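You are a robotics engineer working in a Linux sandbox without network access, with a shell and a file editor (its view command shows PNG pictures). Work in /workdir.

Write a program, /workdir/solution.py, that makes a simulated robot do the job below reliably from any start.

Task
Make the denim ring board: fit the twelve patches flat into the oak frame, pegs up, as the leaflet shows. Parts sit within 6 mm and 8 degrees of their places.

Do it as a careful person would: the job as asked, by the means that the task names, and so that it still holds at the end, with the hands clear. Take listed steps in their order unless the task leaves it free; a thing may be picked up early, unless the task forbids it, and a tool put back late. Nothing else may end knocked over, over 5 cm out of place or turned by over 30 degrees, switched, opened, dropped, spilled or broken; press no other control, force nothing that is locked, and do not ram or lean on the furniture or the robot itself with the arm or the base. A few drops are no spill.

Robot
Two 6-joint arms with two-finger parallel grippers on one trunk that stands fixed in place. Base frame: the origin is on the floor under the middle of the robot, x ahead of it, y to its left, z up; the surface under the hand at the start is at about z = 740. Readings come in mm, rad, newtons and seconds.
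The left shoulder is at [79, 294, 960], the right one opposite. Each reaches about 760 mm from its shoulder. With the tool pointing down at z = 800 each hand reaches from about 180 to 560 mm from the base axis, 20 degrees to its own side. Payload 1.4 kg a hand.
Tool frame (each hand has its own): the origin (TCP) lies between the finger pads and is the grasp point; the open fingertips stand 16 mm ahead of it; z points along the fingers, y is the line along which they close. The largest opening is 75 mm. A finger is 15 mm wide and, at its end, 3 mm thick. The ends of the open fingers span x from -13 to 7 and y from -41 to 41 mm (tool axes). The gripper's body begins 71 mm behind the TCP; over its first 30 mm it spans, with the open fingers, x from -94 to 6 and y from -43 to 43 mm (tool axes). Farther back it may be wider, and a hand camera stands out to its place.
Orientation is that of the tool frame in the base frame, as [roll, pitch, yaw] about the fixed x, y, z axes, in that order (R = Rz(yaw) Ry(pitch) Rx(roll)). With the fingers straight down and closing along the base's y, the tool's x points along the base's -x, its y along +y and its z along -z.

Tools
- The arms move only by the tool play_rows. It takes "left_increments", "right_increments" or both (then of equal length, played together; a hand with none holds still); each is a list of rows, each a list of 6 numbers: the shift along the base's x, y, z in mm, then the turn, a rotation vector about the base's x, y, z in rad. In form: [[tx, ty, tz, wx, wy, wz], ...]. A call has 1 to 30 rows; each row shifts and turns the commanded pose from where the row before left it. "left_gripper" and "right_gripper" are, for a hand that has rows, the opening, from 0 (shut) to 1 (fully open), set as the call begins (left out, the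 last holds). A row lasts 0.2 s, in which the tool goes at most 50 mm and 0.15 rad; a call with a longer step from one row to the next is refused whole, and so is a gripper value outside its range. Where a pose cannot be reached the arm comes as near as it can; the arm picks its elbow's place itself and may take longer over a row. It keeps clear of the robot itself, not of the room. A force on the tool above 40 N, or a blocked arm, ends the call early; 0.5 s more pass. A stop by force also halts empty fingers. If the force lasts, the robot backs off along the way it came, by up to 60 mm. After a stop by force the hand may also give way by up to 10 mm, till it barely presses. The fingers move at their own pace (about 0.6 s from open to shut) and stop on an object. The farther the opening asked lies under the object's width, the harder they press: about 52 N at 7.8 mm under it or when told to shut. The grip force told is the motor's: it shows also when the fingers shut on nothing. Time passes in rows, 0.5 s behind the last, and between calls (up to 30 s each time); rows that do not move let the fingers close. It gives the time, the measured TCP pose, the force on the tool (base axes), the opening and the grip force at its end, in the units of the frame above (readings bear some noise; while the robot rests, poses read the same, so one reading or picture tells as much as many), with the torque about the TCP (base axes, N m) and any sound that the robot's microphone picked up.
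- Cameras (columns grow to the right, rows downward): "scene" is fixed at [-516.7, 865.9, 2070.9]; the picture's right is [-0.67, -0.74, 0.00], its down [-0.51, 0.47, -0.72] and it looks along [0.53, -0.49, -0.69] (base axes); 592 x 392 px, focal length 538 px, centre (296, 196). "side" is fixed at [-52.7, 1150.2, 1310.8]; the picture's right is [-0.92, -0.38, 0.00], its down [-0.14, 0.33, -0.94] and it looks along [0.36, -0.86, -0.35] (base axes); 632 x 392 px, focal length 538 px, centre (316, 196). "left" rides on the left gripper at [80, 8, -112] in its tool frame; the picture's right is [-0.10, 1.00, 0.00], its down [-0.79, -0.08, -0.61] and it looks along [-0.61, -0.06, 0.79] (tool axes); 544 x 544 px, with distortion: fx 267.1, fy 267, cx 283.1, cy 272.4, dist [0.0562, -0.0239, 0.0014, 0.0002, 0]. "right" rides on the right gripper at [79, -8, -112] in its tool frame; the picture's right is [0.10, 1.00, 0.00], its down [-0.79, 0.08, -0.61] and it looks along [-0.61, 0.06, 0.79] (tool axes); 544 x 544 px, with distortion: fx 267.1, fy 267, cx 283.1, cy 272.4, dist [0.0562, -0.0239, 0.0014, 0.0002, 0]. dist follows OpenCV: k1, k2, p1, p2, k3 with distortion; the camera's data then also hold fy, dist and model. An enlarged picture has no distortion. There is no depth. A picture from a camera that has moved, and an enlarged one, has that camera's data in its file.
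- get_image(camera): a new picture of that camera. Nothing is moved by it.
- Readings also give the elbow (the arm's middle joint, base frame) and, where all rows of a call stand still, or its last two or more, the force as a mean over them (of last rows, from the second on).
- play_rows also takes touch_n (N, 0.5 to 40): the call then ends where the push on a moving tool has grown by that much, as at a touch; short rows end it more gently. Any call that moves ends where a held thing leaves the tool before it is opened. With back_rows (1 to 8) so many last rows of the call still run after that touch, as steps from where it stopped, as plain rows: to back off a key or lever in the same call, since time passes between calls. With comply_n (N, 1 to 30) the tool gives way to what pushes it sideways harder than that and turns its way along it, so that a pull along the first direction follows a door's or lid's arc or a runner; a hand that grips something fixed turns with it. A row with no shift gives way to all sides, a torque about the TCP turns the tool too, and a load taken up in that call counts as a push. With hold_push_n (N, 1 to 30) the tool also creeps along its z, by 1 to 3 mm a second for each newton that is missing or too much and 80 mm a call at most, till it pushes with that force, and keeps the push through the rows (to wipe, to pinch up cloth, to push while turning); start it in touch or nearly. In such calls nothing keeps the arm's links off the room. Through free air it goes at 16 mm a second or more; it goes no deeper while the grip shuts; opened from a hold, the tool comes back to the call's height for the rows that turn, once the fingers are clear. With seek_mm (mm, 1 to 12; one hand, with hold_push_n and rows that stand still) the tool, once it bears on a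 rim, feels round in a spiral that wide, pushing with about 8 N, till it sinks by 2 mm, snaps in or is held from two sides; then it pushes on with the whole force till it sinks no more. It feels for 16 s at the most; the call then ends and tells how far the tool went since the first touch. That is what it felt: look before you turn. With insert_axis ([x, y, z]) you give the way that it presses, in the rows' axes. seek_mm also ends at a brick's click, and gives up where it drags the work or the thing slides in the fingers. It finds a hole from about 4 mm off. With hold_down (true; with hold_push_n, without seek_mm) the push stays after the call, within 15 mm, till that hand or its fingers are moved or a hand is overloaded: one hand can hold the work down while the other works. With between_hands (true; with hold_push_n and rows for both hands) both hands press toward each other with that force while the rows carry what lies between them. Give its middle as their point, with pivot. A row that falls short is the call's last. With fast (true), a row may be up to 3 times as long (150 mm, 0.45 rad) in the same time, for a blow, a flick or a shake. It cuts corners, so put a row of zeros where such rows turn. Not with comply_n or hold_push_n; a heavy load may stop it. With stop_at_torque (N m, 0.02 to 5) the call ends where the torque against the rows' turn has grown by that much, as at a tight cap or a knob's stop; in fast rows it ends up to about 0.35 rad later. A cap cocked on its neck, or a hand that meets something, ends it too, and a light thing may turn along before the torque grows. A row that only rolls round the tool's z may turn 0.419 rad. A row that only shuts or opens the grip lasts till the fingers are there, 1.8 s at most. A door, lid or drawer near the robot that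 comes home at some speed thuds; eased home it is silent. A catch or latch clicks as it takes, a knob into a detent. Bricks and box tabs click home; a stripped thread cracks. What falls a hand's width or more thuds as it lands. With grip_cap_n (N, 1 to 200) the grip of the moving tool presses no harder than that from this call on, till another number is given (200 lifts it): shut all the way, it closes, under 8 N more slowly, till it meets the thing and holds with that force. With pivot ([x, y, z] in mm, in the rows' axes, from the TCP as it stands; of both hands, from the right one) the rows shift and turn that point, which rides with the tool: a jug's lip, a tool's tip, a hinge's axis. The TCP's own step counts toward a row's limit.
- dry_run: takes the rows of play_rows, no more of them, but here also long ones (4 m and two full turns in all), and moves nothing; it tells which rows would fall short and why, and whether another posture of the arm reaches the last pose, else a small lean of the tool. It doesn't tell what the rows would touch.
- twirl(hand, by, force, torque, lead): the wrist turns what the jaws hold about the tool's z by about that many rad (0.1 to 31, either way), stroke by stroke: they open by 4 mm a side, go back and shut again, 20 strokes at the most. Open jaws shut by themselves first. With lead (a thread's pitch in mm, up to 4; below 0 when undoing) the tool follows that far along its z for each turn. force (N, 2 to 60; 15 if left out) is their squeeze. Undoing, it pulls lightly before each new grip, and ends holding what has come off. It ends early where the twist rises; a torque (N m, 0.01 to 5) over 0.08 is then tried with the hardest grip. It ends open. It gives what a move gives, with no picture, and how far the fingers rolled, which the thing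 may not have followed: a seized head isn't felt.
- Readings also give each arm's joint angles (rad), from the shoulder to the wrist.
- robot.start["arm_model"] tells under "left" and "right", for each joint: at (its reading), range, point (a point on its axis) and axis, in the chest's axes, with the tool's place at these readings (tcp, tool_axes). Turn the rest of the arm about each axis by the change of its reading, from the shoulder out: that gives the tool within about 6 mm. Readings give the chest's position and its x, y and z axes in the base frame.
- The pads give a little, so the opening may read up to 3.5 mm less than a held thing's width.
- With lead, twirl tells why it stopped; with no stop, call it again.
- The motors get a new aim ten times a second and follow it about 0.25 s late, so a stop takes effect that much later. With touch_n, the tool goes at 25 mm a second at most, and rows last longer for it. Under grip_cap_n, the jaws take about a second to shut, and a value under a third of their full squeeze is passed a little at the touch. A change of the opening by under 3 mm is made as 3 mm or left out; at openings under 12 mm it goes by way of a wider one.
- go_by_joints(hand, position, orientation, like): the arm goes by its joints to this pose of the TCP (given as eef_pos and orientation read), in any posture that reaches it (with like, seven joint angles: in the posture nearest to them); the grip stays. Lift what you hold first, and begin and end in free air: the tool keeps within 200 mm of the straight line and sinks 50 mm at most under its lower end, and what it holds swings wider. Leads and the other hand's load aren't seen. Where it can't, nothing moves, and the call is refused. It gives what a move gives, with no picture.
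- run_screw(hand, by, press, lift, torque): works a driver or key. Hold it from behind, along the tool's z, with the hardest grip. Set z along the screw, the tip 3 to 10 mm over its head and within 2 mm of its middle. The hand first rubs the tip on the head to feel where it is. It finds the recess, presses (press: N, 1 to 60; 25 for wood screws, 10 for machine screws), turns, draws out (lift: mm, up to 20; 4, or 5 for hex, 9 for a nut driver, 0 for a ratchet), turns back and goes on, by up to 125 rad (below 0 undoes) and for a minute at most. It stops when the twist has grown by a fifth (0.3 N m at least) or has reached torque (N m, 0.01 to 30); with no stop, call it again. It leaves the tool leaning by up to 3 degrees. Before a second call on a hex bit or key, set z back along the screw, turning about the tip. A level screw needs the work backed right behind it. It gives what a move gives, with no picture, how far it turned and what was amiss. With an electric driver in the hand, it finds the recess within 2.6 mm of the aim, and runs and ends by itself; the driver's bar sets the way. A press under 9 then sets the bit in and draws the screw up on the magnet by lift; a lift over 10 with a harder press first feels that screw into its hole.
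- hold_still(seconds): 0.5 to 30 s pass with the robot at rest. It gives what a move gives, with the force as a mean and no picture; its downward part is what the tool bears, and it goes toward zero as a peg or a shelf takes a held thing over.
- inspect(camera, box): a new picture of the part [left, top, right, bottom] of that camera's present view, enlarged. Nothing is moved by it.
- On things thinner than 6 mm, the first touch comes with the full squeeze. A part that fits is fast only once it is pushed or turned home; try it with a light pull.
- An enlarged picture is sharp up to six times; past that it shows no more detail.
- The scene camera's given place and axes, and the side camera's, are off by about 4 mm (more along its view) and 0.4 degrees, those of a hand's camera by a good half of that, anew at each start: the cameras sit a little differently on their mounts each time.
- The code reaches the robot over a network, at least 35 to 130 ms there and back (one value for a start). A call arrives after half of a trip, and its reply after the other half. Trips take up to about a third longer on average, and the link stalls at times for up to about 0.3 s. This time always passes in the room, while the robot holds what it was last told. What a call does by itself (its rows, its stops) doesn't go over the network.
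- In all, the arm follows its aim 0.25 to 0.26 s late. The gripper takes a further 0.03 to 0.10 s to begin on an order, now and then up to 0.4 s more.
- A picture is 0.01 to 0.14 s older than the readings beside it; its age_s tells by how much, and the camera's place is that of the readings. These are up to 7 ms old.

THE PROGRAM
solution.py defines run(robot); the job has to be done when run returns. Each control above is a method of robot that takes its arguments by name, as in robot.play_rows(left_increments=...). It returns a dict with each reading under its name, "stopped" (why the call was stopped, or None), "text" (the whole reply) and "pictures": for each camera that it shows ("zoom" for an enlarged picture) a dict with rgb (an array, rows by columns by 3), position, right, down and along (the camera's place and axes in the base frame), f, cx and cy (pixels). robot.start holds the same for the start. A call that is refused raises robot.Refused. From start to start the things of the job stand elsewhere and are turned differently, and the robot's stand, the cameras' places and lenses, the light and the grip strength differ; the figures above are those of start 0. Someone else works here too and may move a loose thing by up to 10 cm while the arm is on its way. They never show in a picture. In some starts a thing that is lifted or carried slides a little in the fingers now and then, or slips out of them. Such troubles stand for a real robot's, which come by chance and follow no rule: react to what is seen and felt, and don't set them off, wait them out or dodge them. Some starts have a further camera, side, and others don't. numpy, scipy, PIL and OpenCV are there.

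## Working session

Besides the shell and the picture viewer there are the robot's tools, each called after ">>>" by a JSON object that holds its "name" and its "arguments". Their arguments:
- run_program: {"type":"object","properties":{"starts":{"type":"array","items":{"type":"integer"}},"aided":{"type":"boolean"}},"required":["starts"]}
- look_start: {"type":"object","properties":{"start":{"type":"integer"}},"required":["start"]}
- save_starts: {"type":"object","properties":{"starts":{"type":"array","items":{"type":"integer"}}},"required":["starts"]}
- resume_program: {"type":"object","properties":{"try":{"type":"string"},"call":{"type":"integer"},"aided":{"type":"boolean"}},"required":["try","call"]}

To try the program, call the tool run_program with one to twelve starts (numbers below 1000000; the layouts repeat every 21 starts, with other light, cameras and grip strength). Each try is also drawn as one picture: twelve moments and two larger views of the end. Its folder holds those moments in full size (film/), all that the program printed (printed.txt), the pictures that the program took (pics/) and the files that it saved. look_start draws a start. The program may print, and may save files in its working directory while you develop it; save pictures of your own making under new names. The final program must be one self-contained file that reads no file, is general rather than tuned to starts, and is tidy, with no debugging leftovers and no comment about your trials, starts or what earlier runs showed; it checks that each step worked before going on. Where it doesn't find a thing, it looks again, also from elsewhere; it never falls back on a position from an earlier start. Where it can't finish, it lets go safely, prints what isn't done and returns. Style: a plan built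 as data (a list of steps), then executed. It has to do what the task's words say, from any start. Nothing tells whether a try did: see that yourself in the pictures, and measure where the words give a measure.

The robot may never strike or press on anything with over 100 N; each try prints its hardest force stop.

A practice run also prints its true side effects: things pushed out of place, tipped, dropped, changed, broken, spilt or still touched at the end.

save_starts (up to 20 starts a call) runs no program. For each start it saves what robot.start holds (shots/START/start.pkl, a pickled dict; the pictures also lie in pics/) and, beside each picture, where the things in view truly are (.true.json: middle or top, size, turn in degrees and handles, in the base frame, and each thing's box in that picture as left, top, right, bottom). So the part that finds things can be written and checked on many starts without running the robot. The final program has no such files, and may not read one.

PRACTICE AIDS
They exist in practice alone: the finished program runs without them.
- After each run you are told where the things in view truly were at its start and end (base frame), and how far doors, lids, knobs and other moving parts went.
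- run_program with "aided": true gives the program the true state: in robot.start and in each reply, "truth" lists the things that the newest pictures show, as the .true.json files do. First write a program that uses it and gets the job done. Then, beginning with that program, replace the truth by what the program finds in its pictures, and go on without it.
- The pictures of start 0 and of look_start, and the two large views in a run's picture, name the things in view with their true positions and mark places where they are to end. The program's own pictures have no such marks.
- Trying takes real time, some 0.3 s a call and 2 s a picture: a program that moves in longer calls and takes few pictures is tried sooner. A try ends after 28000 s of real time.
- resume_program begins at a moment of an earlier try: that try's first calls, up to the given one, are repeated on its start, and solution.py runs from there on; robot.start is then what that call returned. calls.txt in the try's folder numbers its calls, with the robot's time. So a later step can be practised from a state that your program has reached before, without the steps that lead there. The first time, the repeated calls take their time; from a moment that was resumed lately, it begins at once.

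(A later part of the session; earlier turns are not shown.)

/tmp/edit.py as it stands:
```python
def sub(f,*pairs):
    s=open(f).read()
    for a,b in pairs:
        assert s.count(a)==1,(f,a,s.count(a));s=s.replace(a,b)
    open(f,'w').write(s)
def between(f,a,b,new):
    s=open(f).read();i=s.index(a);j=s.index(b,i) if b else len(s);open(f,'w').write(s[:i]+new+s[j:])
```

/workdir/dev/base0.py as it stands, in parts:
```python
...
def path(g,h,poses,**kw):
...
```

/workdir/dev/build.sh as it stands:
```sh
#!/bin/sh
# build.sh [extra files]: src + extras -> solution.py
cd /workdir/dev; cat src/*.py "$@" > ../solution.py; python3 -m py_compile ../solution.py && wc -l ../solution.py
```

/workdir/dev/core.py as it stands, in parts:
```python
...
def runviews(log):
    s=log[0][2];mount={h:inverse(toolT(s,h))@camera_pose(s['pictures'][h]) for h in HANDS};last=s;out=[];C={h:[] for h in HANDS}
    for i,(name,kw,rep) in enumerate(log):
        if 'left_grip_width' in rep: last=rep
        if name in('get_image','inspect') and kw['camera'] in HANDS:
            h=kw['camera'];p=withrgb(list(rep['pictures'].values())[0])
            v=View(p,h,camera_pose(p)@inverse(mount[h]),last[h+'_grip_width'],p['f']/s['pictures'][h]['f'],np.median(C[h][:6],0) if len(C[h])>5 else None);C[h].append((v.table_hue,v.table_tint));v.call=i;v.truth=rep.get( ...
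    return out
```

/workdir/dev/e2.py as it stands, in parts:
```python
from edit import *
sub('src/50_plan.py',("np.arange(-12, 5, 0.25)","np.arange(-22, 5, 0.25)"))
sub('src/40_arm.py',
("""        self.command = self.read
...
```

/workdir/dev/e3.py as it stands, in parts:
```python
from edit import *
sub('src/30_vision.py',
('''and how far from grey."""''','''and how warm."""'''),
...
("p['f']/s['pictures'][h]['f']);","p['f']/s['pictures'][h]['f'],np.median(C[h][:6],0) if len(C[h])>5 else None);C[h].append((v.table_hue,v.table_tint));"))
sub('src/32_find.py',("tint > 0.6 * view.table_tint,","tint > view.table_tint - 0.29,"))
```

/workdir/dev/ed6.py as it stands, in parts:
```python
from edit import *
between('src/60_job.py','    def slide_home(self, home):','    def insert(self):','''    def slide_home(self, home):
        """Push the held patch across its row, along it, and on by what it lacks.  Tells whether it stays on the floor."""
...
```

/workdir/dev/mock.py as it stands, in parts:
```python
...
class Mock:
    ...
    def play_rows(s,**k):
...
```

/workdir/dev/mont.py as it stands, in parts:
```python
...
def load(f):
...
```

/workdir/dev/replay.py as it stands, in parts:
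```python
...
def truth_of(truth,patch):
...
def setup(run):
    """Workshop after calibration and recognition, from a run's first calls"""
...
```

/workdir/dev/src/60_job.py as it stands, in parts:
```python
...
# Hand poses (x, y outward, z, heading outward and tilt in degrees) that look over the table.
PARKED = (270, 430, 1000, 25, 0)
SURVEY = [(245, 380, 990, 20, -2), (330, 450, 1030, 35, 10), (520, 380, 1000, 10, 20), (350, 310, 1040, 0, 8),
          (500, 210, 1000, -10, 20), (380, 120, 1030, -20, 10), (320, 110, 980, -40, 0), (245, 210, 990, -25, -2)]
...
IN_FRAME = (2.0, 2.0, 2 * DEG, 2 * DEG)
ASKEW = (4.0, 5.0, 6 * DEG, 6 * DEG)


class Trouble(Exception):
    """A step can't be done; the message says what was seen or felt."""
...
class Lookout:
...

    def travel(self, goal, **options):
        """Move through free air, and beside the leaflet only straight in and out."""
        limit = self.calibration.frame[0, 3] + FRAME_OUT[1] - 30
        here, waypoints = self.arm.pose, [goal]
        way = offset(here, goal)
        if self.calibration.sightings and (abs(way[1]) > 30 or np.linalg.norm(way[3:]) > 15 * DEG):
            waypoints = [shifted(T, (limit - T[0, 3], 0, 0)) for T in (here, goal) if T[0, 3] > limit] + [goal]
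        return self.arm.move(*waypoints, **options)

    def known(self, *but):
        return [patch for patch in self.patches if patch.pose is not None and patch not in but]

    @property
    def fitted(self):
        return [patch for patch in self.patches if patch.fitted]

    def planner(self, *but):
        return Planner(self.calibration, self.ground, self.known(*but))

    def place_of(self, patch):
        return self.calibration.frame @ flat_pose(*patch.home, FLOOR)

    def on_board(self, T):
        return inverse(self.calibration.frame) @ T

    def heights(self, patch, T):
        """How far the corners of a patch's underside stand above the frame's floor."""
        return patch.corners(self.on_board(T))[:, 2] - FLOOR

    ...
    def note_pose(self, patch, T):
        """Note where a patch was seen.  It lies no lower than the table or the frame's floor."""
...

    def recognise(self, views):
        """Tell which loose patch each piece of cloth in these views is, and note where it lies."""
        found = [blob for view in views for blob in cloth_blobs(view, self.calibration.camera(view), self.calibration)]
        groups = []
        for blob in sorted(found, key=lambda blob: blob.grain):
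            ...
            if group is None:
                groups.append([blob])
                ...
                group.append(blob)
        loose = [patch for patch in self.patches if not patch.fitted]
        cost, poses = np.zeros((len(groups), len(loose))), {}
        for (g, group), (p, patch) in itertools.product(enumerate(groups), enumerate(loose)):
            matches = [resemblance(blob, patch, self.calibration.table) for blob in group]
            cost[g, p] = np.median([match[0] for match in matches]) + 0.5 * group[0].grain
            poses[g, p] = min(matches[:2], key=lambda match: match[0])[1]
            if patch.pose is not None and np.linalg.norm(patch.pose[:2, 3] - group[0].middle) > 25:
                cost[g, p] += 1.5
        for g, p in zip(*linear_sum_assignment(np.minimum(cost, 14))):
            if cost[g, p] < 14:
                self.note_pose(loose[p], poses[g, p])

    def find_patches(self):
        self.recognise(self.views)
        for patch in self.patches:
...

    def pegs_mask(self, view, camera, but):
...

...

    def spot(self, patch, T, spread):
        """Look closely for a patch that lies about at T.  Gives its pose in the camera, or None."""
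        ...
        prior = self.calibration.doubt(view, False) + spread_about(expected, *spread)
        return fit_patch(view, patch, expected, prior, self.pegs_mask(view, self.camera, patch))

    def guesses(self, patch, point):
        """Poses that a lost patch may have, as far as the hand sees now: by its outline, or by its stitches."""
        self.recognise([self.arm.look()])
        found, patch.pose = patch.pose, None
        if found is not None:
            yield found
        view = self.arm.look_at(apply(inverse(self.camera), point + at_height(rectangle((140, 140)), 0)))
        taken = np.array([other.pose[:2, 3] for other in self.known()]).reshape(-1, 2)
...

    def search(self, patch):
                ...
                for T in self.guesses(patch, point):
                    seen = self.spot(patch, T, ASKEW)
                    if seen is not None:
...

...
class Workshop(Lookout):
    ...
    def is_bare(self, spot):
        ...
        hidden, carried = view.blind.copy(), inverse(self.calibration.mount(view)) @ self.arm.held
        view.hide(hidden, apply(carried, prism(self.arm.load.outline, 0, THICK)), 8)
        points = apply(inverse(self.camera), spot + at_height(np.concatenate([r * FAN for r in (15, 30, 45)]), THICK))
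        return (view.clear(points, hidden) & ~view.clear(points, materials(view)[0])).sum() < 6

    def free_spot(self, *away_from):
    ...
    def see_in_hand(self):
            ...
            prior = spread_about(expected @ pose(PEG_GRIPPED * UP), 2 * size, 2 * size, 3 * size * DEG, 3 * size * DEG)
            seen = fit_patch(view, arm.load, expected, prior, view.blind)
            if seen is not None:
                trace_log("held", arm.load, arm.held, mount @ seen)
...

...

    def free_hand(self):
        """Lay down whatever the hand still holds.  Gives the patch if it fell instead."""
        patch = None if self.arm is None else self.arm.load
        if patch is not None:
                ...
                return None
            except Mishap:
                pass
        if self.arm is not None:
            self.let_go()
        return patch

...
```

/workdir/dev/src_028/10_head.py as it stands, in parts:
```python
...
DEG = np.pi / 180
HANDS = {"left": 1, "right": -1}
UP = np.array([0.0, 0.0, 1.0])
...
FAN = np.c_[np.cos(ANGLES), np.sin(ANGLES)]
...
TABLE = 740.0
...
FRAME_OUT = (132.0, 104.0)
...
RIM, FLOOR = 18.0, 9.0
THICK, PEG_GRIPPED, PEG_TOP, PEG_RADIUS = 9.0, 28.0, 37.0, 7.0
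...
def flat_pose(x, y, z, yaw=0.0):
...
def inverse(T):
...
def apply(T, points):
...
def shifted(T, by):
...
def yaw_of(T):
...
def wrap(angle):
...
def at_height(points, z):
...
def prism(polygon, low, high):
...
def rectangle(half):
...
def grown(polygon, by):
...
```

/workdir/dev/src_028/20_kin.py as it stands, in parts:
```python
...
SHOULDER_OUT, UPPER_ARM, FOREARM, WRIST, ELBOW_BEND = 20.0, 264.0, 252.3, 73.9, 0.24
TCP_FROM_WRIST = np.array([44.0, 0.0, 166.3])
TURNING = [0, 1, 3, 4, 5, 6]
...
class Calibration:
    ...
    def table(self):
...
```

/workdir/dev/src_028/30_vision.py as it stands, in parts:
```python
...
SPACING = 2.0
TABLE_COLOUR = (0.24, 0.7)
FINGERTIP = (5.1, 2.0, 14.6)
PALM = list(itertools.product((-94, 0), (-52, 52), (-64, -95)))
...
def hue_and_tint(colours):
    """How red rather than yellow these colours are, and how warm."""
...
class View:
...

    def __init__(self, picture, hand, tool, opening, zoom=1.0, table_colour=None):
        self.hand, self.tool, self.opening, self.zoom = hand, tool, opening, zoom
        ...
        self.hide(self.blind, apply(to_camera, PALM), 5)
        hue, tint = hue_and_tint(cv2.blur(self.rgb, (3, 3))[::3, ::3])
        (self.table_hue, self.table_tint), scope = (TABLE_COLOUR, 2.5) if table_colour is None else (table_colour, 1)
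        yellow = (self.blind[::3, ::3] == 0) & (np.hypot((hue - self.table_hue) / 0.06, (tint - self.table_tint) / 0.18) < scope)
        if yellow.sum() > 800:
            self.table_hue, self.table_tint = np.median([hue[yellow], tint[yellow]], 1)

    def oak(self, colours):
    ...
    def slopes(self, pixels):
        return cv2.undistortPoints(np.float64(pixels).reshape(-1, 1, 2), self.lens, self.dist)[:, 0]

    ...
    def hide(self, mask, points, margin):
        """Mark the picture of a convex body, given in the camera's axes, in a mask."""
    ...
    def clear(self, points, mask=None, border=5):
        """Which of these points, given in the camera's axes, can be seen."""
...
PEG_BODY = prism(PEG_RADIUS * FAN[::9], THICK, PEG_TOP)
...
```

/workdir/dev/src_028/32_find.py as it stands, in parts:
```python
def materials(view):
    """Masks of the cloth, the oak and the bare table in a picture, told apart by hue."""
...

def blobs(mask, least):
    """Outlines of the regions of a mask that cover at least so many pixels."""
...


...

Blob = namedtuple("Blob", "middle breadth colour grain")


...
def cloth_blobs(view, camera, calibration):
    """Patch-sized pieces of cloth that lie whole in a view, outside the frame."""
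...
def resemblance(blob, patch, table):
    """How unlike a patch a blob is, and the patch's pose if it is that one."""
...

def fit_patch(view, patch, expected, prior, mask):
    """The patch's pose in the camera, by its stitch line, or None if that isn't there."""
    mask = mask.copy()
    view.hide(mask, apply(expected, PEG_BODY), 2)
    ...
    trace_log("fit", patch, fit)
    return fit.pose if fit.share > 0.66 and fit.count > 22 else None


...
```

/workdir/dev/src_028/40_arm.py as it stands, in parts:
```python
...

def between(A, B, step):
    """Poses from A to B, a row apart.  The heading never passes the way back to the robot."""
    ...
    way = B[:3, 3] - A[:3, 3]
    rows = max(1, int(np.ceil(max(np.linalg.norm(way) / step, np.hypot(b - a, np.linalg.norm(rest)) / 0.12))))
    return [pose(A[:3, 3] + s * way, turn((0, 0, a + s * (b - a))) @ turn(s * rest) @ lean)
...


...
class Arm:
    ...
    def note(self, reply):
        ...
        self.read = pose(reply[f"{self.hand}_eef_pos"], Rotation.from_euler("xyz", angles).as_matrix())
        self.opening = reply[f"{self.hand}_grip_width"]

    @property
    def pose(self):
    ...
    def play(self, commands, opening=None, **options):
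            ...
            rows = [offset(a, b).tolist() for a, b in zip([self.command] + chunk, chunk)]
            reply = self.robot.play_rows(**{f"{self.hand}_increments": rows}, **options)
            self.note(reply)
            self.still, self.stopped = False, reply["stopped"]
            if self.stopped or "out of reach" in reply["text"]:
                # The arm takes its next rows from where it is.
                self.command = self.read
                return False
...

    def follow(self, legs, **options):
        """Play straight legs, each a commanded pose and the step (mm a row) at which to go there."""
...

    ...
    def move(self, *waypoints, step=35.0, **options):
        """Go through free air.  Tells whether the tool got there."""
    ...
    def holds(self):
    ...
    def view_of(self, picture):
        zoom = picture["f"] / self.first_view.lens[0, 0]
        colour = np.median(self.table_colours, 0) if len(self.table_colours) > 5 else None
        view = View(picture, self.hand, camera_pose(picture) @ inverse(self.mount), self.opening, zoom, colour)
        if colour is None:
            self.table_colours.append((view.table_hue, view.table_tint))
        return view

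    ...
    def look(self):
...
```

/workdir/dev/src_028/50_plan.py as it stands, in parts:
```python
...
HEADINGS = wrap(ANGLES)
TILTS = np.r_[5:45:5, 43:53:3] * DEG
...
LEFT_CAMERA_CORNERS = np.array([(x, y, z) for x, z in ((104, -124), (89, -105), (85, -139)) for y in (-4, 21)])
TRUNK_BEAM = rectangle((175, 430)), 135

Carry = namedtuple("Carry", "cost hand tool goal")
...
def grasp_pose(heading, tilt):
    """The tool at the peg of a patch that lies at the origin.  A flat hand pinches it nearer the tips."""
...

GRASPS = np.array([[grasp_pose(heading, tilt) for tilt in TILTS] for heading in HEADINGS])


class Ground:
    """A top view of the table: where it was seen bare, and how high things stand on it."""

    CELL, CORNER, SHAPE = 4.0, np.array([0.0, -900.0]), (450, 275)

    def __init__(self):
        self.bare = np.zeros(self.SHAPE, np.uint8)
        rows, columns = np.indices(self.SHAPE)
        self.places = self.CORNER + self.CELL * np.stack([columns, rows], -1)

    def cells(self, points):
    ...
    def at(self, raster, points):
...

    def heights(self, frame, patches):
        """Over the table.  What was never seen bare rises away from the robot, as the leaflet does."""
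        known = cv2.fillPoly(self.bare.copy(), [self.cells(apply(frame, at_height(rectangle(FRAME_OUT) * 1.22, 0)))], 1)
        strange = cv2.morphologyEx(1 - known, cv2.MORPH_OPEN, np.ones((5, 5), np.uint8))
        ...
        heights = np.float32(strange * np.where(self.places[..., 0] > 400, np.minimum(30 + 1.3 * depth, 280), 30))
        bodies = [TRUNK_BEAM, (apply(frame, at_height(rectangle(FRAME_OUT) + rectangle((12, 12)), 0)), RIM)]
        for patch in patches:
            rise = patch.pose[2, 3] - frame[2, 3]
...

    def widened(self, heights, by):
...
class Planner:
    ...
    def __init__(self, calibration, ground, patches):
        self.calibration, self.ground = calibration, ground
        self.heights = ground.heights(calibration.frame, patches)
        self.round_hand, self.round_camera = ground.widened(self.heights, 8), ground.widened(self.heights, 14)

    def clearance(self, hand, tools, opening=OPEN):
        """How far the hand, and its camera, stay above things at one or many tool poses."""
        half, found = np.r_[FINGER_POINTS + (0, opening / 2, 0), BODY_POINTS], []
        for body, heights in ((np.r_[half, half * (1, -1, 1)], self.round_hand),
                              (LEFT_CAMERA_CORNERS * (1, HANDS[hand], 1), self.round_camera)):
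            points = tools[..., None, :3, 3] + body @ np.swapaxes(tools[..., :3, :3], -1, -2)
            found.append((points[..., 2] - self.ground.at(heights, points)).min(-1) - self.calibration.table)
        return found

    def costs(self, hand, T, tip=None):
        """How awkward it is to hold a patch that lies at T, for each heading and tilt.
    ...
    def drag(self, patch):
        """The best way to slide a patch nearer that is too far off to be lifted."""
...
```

```bash
cd /workdir/dev; rm -rf src_029; cp -r src src_029; cat > ed7.py <<'EOF'
from edit import *
sub('src/30_vision.py',
('''TABLE_COLOUR = (0.24, 0.7)
''',''),
('''        hue, tint = hue_and_tint(cv2.blur(self.rgb, (3, 3))[::3, ::3])
        (self.table_hue, self.table_tint), scope = (TABLE_COLOUR, 2.5) if table_colour is None else (table_colour, 1)
        yellow = (self.blind[::3, ::3] == 0) & (np.hypot((hue - self.table_hue) / 0.06, (tint - self.table_tint) / 0.18) < scope)
        if yellow.sum() > 800:
            self.table_hue, self.table_tint = np.median([hue[yellow], tint[yellow]], 1)
''','''        self.table_hue, self.table_tint = self.table_colour(usual_colour)

    def table_colour(self, usual):
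        """The table's hue and tint.  Unless they are about known, it is most of what looks warm above the fingers."""
        colours = np.stack(hue_and_tint(cv2.blur(self.rgb, (3, 3))[::3, ::3][self.blind[::3, ::3] == 0]), 1)
        if usual is None:
            upper = colours[:len(colours) // 2]
            usual = np.median(upper[upper[:, 1] >= min(0.3, upper[:, 1].max())], 0)
        alike = colours[np.linalg.norm((colours - usual) / (0.06, 0.18), axis=1) < 1]
        return np.median(alike, 0) if len(alike) > 800 else usual
'''),
('zoom=1.0, table_colour=None','zoom=1.0, usual_colour=None'))
sub('src/32_find.py',
('''def fit_patch(view, patch, expected, prior, mask):
    """The patch's pose in the camera, by its stitch line, or None if that isn't there."""
''','''def fit_patch(view, patch, expected, prior, mask, least_share=LIKELY):
    """The patch's pose in the camera, by its stitch line, or None if too little of that is there."""
'''),
('fit.share > 0.66 and','fit.share > least_share and'),
('''
Blob = namedtuple''','''# The share of its stitch line that has to show for a patch where it is expected, and for one that was lost.
LIKELY, CERTAIN = 0.66, 0.82

Blob = namedtuple'''),
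('''def blobs(mask, least):''','''def sharp_edges(view):
    """Where a picture's colour changes at once, as at a thing's outline but not in glare or shade."""
    tint = hue_and_tint(cv2.GaussianBlur(view.rgb, (0, 0), 1))[1]
    return cv2.morphologyEx(tint, cv2.MORPH_GRADIENT, np.ones((5, 5), np.uint8)) > 0.2


def blobs(mask, least):'''))
sub('src/40_arm.py',
('''        self.opening = reply[f"{self.hand}_grip_width"]
''','''        self.opening, self.joints = reply[f"{self.hand}_grip_width"], np.array(reply[f"{self.hand}_joint angles"])
'''),
('''            reply = self.robot.play_rows(**{f"{self.hand}_increments": rows}, **options)
''','''            before = self.read, self.joints
            reply = self.robot.play_rows(**{f"{self.hand}_increments": rows}, **options)
'''),
('''                # The arm takes its next rows from where it is.
''','''                self.unjam(*before)
                # The arm takes its next rows from where it is.
'''),
('''    def follow(self, legs, **options):''','''    def unjam(self, T, joints):
        """Rows can't move an arm with a joint pushed past its stop.  It goes back by its joints."""
        q = self.joints[TURNING]
        if ((q < self.linkage.low) | (q > self.linkage.high)).any():
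            angles = Rotation.from_matrix(T[:3, :3]).as_euler("xyz")
            self.note(self.robot.go_by_joints(hand=self.hand, position=T[:3, 3].tolist(),
                                              orientation=angles.tolist(), like=joints.tolist()))

    def follow(self, legs, **options):'''))
sub('src/50_plan.py',
('''TRUNK_BEAM = rectangle((175, 430)), 135
''','''WRIST_POINTS, WRIST_RADIUS = -np.array([TCP_FROM_WRIST, TCP_FROM_WRIST + WRIST * UP]), 72.0
# The beam that bears the arms: how far it reaches ahead and aside, and its height over the table.
BEAM, BEAM_TOP = (175.0, 430.0), 135.0
'''),
('''GRASPS = np.array([[grasp_pose(heading, tilt) for tilt in TILTS] for heading in HEADINGS])
''','''GRASPS = np.array([[grasp_pose(heading, tilt) for tilt in TILTS] for heading in HEADINGS])


def placed(tools, points):
    """Where points of the hand are at one or many tool poses."""
    return tools[..., None, :3, 3] + points @ np.swapaxes(tools[..., :3, :3], -1, -2)


def off_the_beam(hand, T):
    """A tool pose, moved out by as much as keeps its camera off the robot's beam."""
    x, _, z = apply(T, LEFT_CAMERA_CORNERS * (1, HANDS[hand], 1)).T
    return shifted(T, (max(np.minimum(BEAM[0] + 18 - x, 2 * (TABLE + BEAM_TOP + 30 - z)).max(), 0), 0, 0))
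'''),
('''    def heights(self, frame, patches):
        """Over the table.  What was never seen bare rises away from the robot, as the leaflet does."""
''','''    @property
    def ends(self):
        """The y of the table's right and left end.  A wall may stand at either."""
        y = self.places[self.bare.sum(1) > 40, 0, 1]
        return y.min(initial=0), y.max(initial=0)

    def heights(self, frame, patches):
        """Over the table.  What was never seen bare rises away from the robot, as the leaflet does."""
'''),
('''        bodies = [TRUNK_BEAM, (apply(frame, at_height(rectangle(FRAME_OUT) + rectangle((12, 12)), 0)), RIM)]
''','''        heights[self.places[..., 1] != np.clip(self.places[..., 1], *self.ends)] = 1000
        bodies = [(rectangle(BEAM), BEAM_TOP), (apply(frame, at_height(grown(rectangle(FRAME_OUT), 12), 0)), RIM)]
'''),
('''        self.heights = ground.heights(calibration.frame, patches)
''','''        self.heights, self.ends = ground.heights(calibration.frame, patches), ground.ends
'''),
('''        """How far the hand, and its camera, stay above things at one or many tool poses."""
''','''        """How far the hand, and its camera, stay clear of things at one or many tool poses."""
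'''),
('''            points = tools[..., None, :3, 3] + body @ np.swapaxes(tools[..., :3, :3], -1, -2)
''','''            points = placed(tools, body)
'''),
('''        return found

    def costs(''','''        y = placed(tools, WRIST_POINTS)[..., 1]
        wrist = np.minimum(y - self.ends[0], self.ends[1] - y).min(-1) - WRIST_RADIUS
        return np.minimum(found[0], wrist), found[1]

    def costs('''))
sub('src/60_job.py',
('PARKED = (270, 430, 1000, 25, 0)','PARKED = (260, 410, 1000, 20, 0)'),
('(330, 450, 1030, 35, 10)','(340, 405, 1030, 35, 12)'),
('''        """Move through free air, and beside the leaflet only straight in and out."""
''','''        """Move through free air: round the robot's beam, and beside the leaflet only straight in and out."""
'''),
('''    def travel(self, goal, **options):''','''    def travel(self, goal, step=35.0, **options):'''),
('''        return self.arm.move(*waypoints, **options)
''','''        path = [off_the_beam(self.arm.hand, T) for leg in zip([here] + waypoints, waypoints) for T in between(*leg, step)]
        return self.arm.move(*path[:-1], goal, step=45, **options)
'''),
('''        """Tell which loose patch each piece of cloth in these views is, and note where it lies."""
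        found = [blob for view in views for''','''        """Tell which patch each piece of cloth seen so far is, and note where it lies."""
        found = [blob for view in self.views for'''),
('def recognise(self, views):','def recognise(self):'),
('''        loose = [patch for patch in self.patches if not patch.fitted]
        cost, poses = np.zeros((len(groups), len(loose))), {}
        for (g, group), (p, patch) in itertools.product(enumerate(groups), enumerate(loose)):
''','''        cost, poses = np.zeros((len(groups), len(self.patches))), {}
        for (g, group), (p, patch) in itertools.product(enumerate(groups), enumerate(self.patches)):
'''),
('''            if patch.pose is not None and np.linalg.norm(patch.pose[:2, 3] - group[0].middle) > 25:
                cost[g, p] += 1.5
        for g, p in zip(*linear_sum_assignment(np.minimum(cost, 14))):
            if cost[g, p] < 14:
                self.note_pose(loose[p], poses[g, p])
''','''        for g, p in zip(*linear_sum_assignment(np.minimum(cost, UNLIKE))):
            if cost[g, p] < UNLIKE:
                self.note_pose(self.patches[p], poses[g, p])
'''),
('self.recognise(self.views)','self.recognise()'),
('''ASKEW = (4.0, 5.0, 6 * DEG, 6 * DEG)
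''','''ASKEW = (4.0, 5.0, 6 * DEG, 6 * DEG)
# A piece of cloth that differs from a patch by more than this is another one.
UNLIKE = 14.0
'''),
('def spot(self, patch, T, spread):','def spot(self, patch, T, spread, least_share=LIKELY):'),
('''self.pegs_mask(view, self.camera, patch))

    def guesses''','''self.pegs_mask(view, self.camera, patch), least_share)

    def guesses'''),
('''        self.recognise([self.arm.look()])
        found, patch.pose = patch.pose, None
        if found is not None:
            yield found
''','''        pieces = cloth_blobs(self.arm.look(), self.camera, self.calibration)
        matches = sorted((resemblance(blob, patch, self.calibration.table) for blob in pieces), key=lambda match: match[0])
        yield from (T for cost, T in matches if cost < UNLIKE)
'''),
('seen = self.spot(patch, T, ASKEW)','seen = self.spot(patch, T, ASKEW, CERTAIN)'),
('''        view.hide(hidden, apply(carried, prism(self.arm.load.outline, 0, THICK)), 8)
        points = apply(inverse(self.camera), spot + at_height(np.concatenate([r * FAN for r in (15, 30, 45)]), THICK))
        return (view.clear(points, hidden) & ~view.clear(points, materials(view)[0])).sum() < 6
''','''        for body in (prism(self.arm.load.outline, 0, THICK), PEG_BODY):
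            view.hide(hidden, apply(carried, body), 8)
        needed = np.zeros_like(hidden)
        view.hide(needed, apply(inverse(self.camera), spot + at_height(45 * FAN, THICK / 2)), 1)
        return sharp_edges(view)[needed > hidden].sum() < 50
'''),
('''            seen = fit_patch(view, arm.load, expected, prior, view.blind)
''','''            seen = fit_patch(view, arm.load, expected, prior, self.pegs_mask(view, self.camera, arm.load))
'''),
('''    def free_hand(self):
        """Lay down whatever the hand still holds.  Gives the patch if it fell instead."""
''','''    def lower_in_place(self):
        """Bring the held patch down onto whatever lies under it."""
        patch = self.arm.load
        corners = patch.corners(self.arm.pose @ self.arm.held)
        beneath = self.ground.at(self.ground.widened(self.planner(patch).heights, 45), corners.mean(0))
        self.arm.move(shifted(self.arm.pose, min(self.calibration.table + beneath + 3 - corners[:, 2].min(), 0) * UP), step=8)

    def free_hand(self):
        """Lay down whatever the hand still holds.  Gives the patch if it isn't on a free spot then."""
'''),
('''            except Mishap:
                pass
''','''            except Mishap:
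                if self.arm.holds:
                    self.lower_in_place()
'''))
sub('src/40_arm.py',('np.hypot(b - a, np.linalg.norm(rest)) / 0.12))))','np.hypot(b - a, np.linalg.norm(rest)) / angle))))'),
('def between(A, B, step):','def between(A, B, step, angle=0.135):'))
sub('src/60_job.py',('between(*leg, step)]','between(*leg, step, 0.12)]'))
EOF
python3 ed7.py; ./build.sh hook.py; sed -i 's/np.median(C\[h\]\[:6\],0) if len(C\[h\])>5 else None/np.median(C[h][:6],0) if len(C[h])>5 else None/' core.py
cat > t51.py <<'EOF'
from replay import *
import sys,core
core.trace_log=lambda *a:None
for run in sys.argv[1:]:
    run=run.rstrip('/').split('/')[-1]
    try: log,shop,r=setup(run)
    except Exception as e: print(run,'ERR',repr(e));continue
    out=[]
    for p in shop.patches:
        t=[t for t in (truth_of(x[2].get('truth'),p) for x in log) if t][0]
        out.append((np.linalg.norm(p.pose[:2,3]-t['centre'][:2]),abs(wrap(yaw_of(p.pose)-t['yaw']*DEG))/DEG))
    print(run,r.i,np.max(out,0).round(),shop.ground.ends,[np.round(a.table_colours,2)[:,0].tolist() for a in shop.arms.values()],flush=True)
EOF
(python3 t51.py ../runs/029_* > /tmp/a.txt & python3 t51.py ../runs/028_* > /tmp/b.txt; wait); cat /tmp/a.txt /tmp/b.txt | sed 's/np.float64//g; s/\(\.[0-9][0-9]\)[0-9]*/\1/g'
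```

```text
1886 ../solution.py
029_start105 82 [7. 2.] ((-636.0), (896.0)) [[0.27, 0.27, 0.28, 0.27, 0.28, 0.28], [0.23, 0.25, 0.25, 0.25, 0.25, 0.23]]
029_start106 82 [14.  3.] ((-728.0), (896.0)) [[0.27, 0.27, 0.28, 0.28, 0.28, 0.28], [0.25, 0.28, 0.28, 0.28, 0.37, 0.25]]
029_start108 82 [16.  3.] ((-676.0), (896.0)) [[0.25, 0.25, 0.27, 0.27, 0.27, 0.27], [0.28, 0.28, 0.28, 0.28, 0.28, 0.25]]
029_start109 82 [6. 3.] ((-732.0), (896.0)) [[0.21, 0.21, 0.23, 0.21, 0.23, 0.21], [0.23, 0.25, 0.27, 0.23, 0.25, 0.23]]
029_start111 82 [7. 2.] ((-536.0), (896.0)) [[0.21, 0.20, 0.21, 0.21, 0.25, 0.23], [0.20, 0.20, 0.20, 0.18, 0.20, 0.18]]
029_start112 82 [10.  2.] ((-736.0), (896.0)) [[-0.0, 0.0, 0.00, -0.0, 0.0, 0.0], [0.23, 0.25, 0.25, 0.25, 0.25, 0.21]]
029_start113 82 [9. 2.] ((-632.0), (896.0)) [[0.18, 0.18, 0.20, 0.18, 0.20, 0.20], [0.27, 0.28, 0.28, 0.28, 0.28, 0.27]]
029_start114 82 [12.  3.] ((-632.0), (896.0)) [[0.23, 0.21, 0.23, 0.23, 0.25, 0.25], [0.31, 0.31, 0.31, 0.31, 0.31, 0.30]]
029_start115 82 [10.  2.] ((-588.0), (896.0)) [[0.25, 0.25, 0.25, 0.25, 0.25, 0.25], [0.28, 0.30, 0.30, 0.28, 0.30, 0.28]]
029_start116 82 [13.  3.] ((-580.0), (896.0)) [[0.27, 0.27, 0.28, 0.28, 0.28, 0.28], [0.33, 0.33, 0.33, 0.31, 0.31, 0.31]]
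029_start119 82 [18.  3.] ((-692.0), (896.0)) [[0.25, 0.27, 0.27, 0.27, 0.27, 0.27], [0.31, 0.31, 0.33, 0.31, 0.34, 0.31]]
029_start122 82 [10.  4.] ((-592.0), (896.0)) [[0.21, 0.23, 0.23, 0.23, 0.23, 0.23], [0.25, 0.25, 0.25, 0.25, 0.25, 0.23]]
028_start15 82 [8. 2.] ((-632.0), (896.0)) [[0.25, 0.25, 0.27, 0.25, 0.27, 0.27], [0.25, 0.27, 0.28, 0.25, 0.27, 0.25]]
028_start16 82 [11.  4.] ((-680.0), (896.0)) [[0.18, 0.18, 0.18, 0.18, 0.18, 0.18], [0.23, 0.23, 0.25, 0.23, 0.27, 0.23]]
028_start17 82 [9. 4.] ((-592.0), (896.0)) [[0.25, 0.25, 0.25, 0.25, 0.25, 0.25], [0.25, 0.27, 0.27, 0.25, 0.27, 0.25]]
028_start19 82 [11.  3.] ((-628.0), (896.0)) [[0.28, 0.28, 0.28, 0.28, 0.28, 0.28], [0.31, 0.31, 0.31, 0.31, 0.31, 0.30]]
028_start2 82 [12.  2.] ((-528.0), (896.0)) [[0.23, 0.23, 0.23, 0.23, 0.46, 0.25], [0.33, 0.33, 0.33, 0.33, 0.33, 0.31]]
028_start7 82 [10.  2.] ((-736.0), (896.0)) [[0.21, 0.21, 0.21, 0.21, 0.21, 0.21], [0.28, 0.30, 0.30, 0.30, 0.28, 0.27]]
```

```bash
cd /workdir/dev; cat > ed8.py <<'EOF'
from edit import *
sub('src/40_arm.py',('np.hypot(b - a, np.linalg.norm(rest)) / angle','np.linalg.norm(rest + (b - a) * UP) / angle'),
('''        colour = np.median(self.table_colours, 0) if len(self.table_colours) > 5 else None
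''','''        colour = np.median(self.table_colours, 0) if len(self.table_colours) > 2 else None
'''),
('''        if colour is None:
''','''        if len(self.table_colours) < 8:
'''))
EOF
python3 ed8.py; ./build.sh hook.py
cat > t52.py <<'EOF'
from replay import *
import sys,core
core.trace_log=lambda *a:None
for run in sys.argv[1:]:
    run=run.rstrip('/').split('/')[-1]
    log,shop,r=setup(run);o=''
    for p in shop.patches:
        if p.pose[1,3]<shop.ground.ends[0]+260:
            m=shop.planner(p).move(p,shop.place_of(p));o+=' #%d(%d):%.1f'%(p.row*4+p.column,p.pose[1,3]-shop.ground.ends[0],m.cost)
    print(run,o,flush=True)
    if run.endswith('114'):
        p=shop.patches[1];pl=shop.planner(*shop.patches)
        for d in (40,55,70,85,100):
            row=[]
            for x in range(260,760,60):
                p.pose=flat_pose(x,shop.ground.ends[0]+d,740);c=pl.costs('right',p.pose).min();row.append('%5.1f'%c if c<np.inf else ' D%.0f'%pl.drag(p).cost)
            print(d,*row)
EOF
(python3 t52.py ../runs/029_* > /tmp/a.txt & python3 t52.py ../runs/028_* > /tmp/b.txt; wait); cat /tmp/a.txt /tmp/b.txt
```

```text
1886 ../solution.py
029_start105  #6(225):1.1 #9(226):0.4
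029_start106  #6(255):0.4
029_start108  #6(170):0.4
029_start109  #3(143):8.2 #6(235):1.9 #9(253):2.5
029_start111  #3(214):12.2 #6(235):3.1 #9(255):2.2
029_start112  #3(114):5.5
029_start113  #3(256):3.3 #11(187):1.5
029_start114  #3(131):7.6 #6(199):1.0
40   1.4   1.4   1.5   1.6   1.6   2.0   2.7  D12  D21
55   0.6   0.7   0.8   0.8   0.9   1.4   1.9   3.5  D17
70   0.3   0.4   0.3   0.3   0.3   0.5   1.4   3.1  D16
85   0.1   0.1   0.0   0.0   0.1   0.4   1.3   3.0  D15
100   0.0   0.0   0.0   0.0   0.0   0.3   1.2   2.7  D14
029_start115  #3(167):1.8 #6(212):1.7 #9(252):1.1
029_start116  #6(230):4.7
029_start119 
029_start122  #3(247):12.5 #6(159):2.8
028_start15  #3(111):6.8 #9(184):0.1
028_start16  #3(204):7.2 #9(165):0.1
028_start17  #3(247):12.5 #6(162):2.8
028_start19  #11(181):1.8
028_start2  #6(228):3.5 #9(203):1.0
028_start7  #3(115):5.5
```

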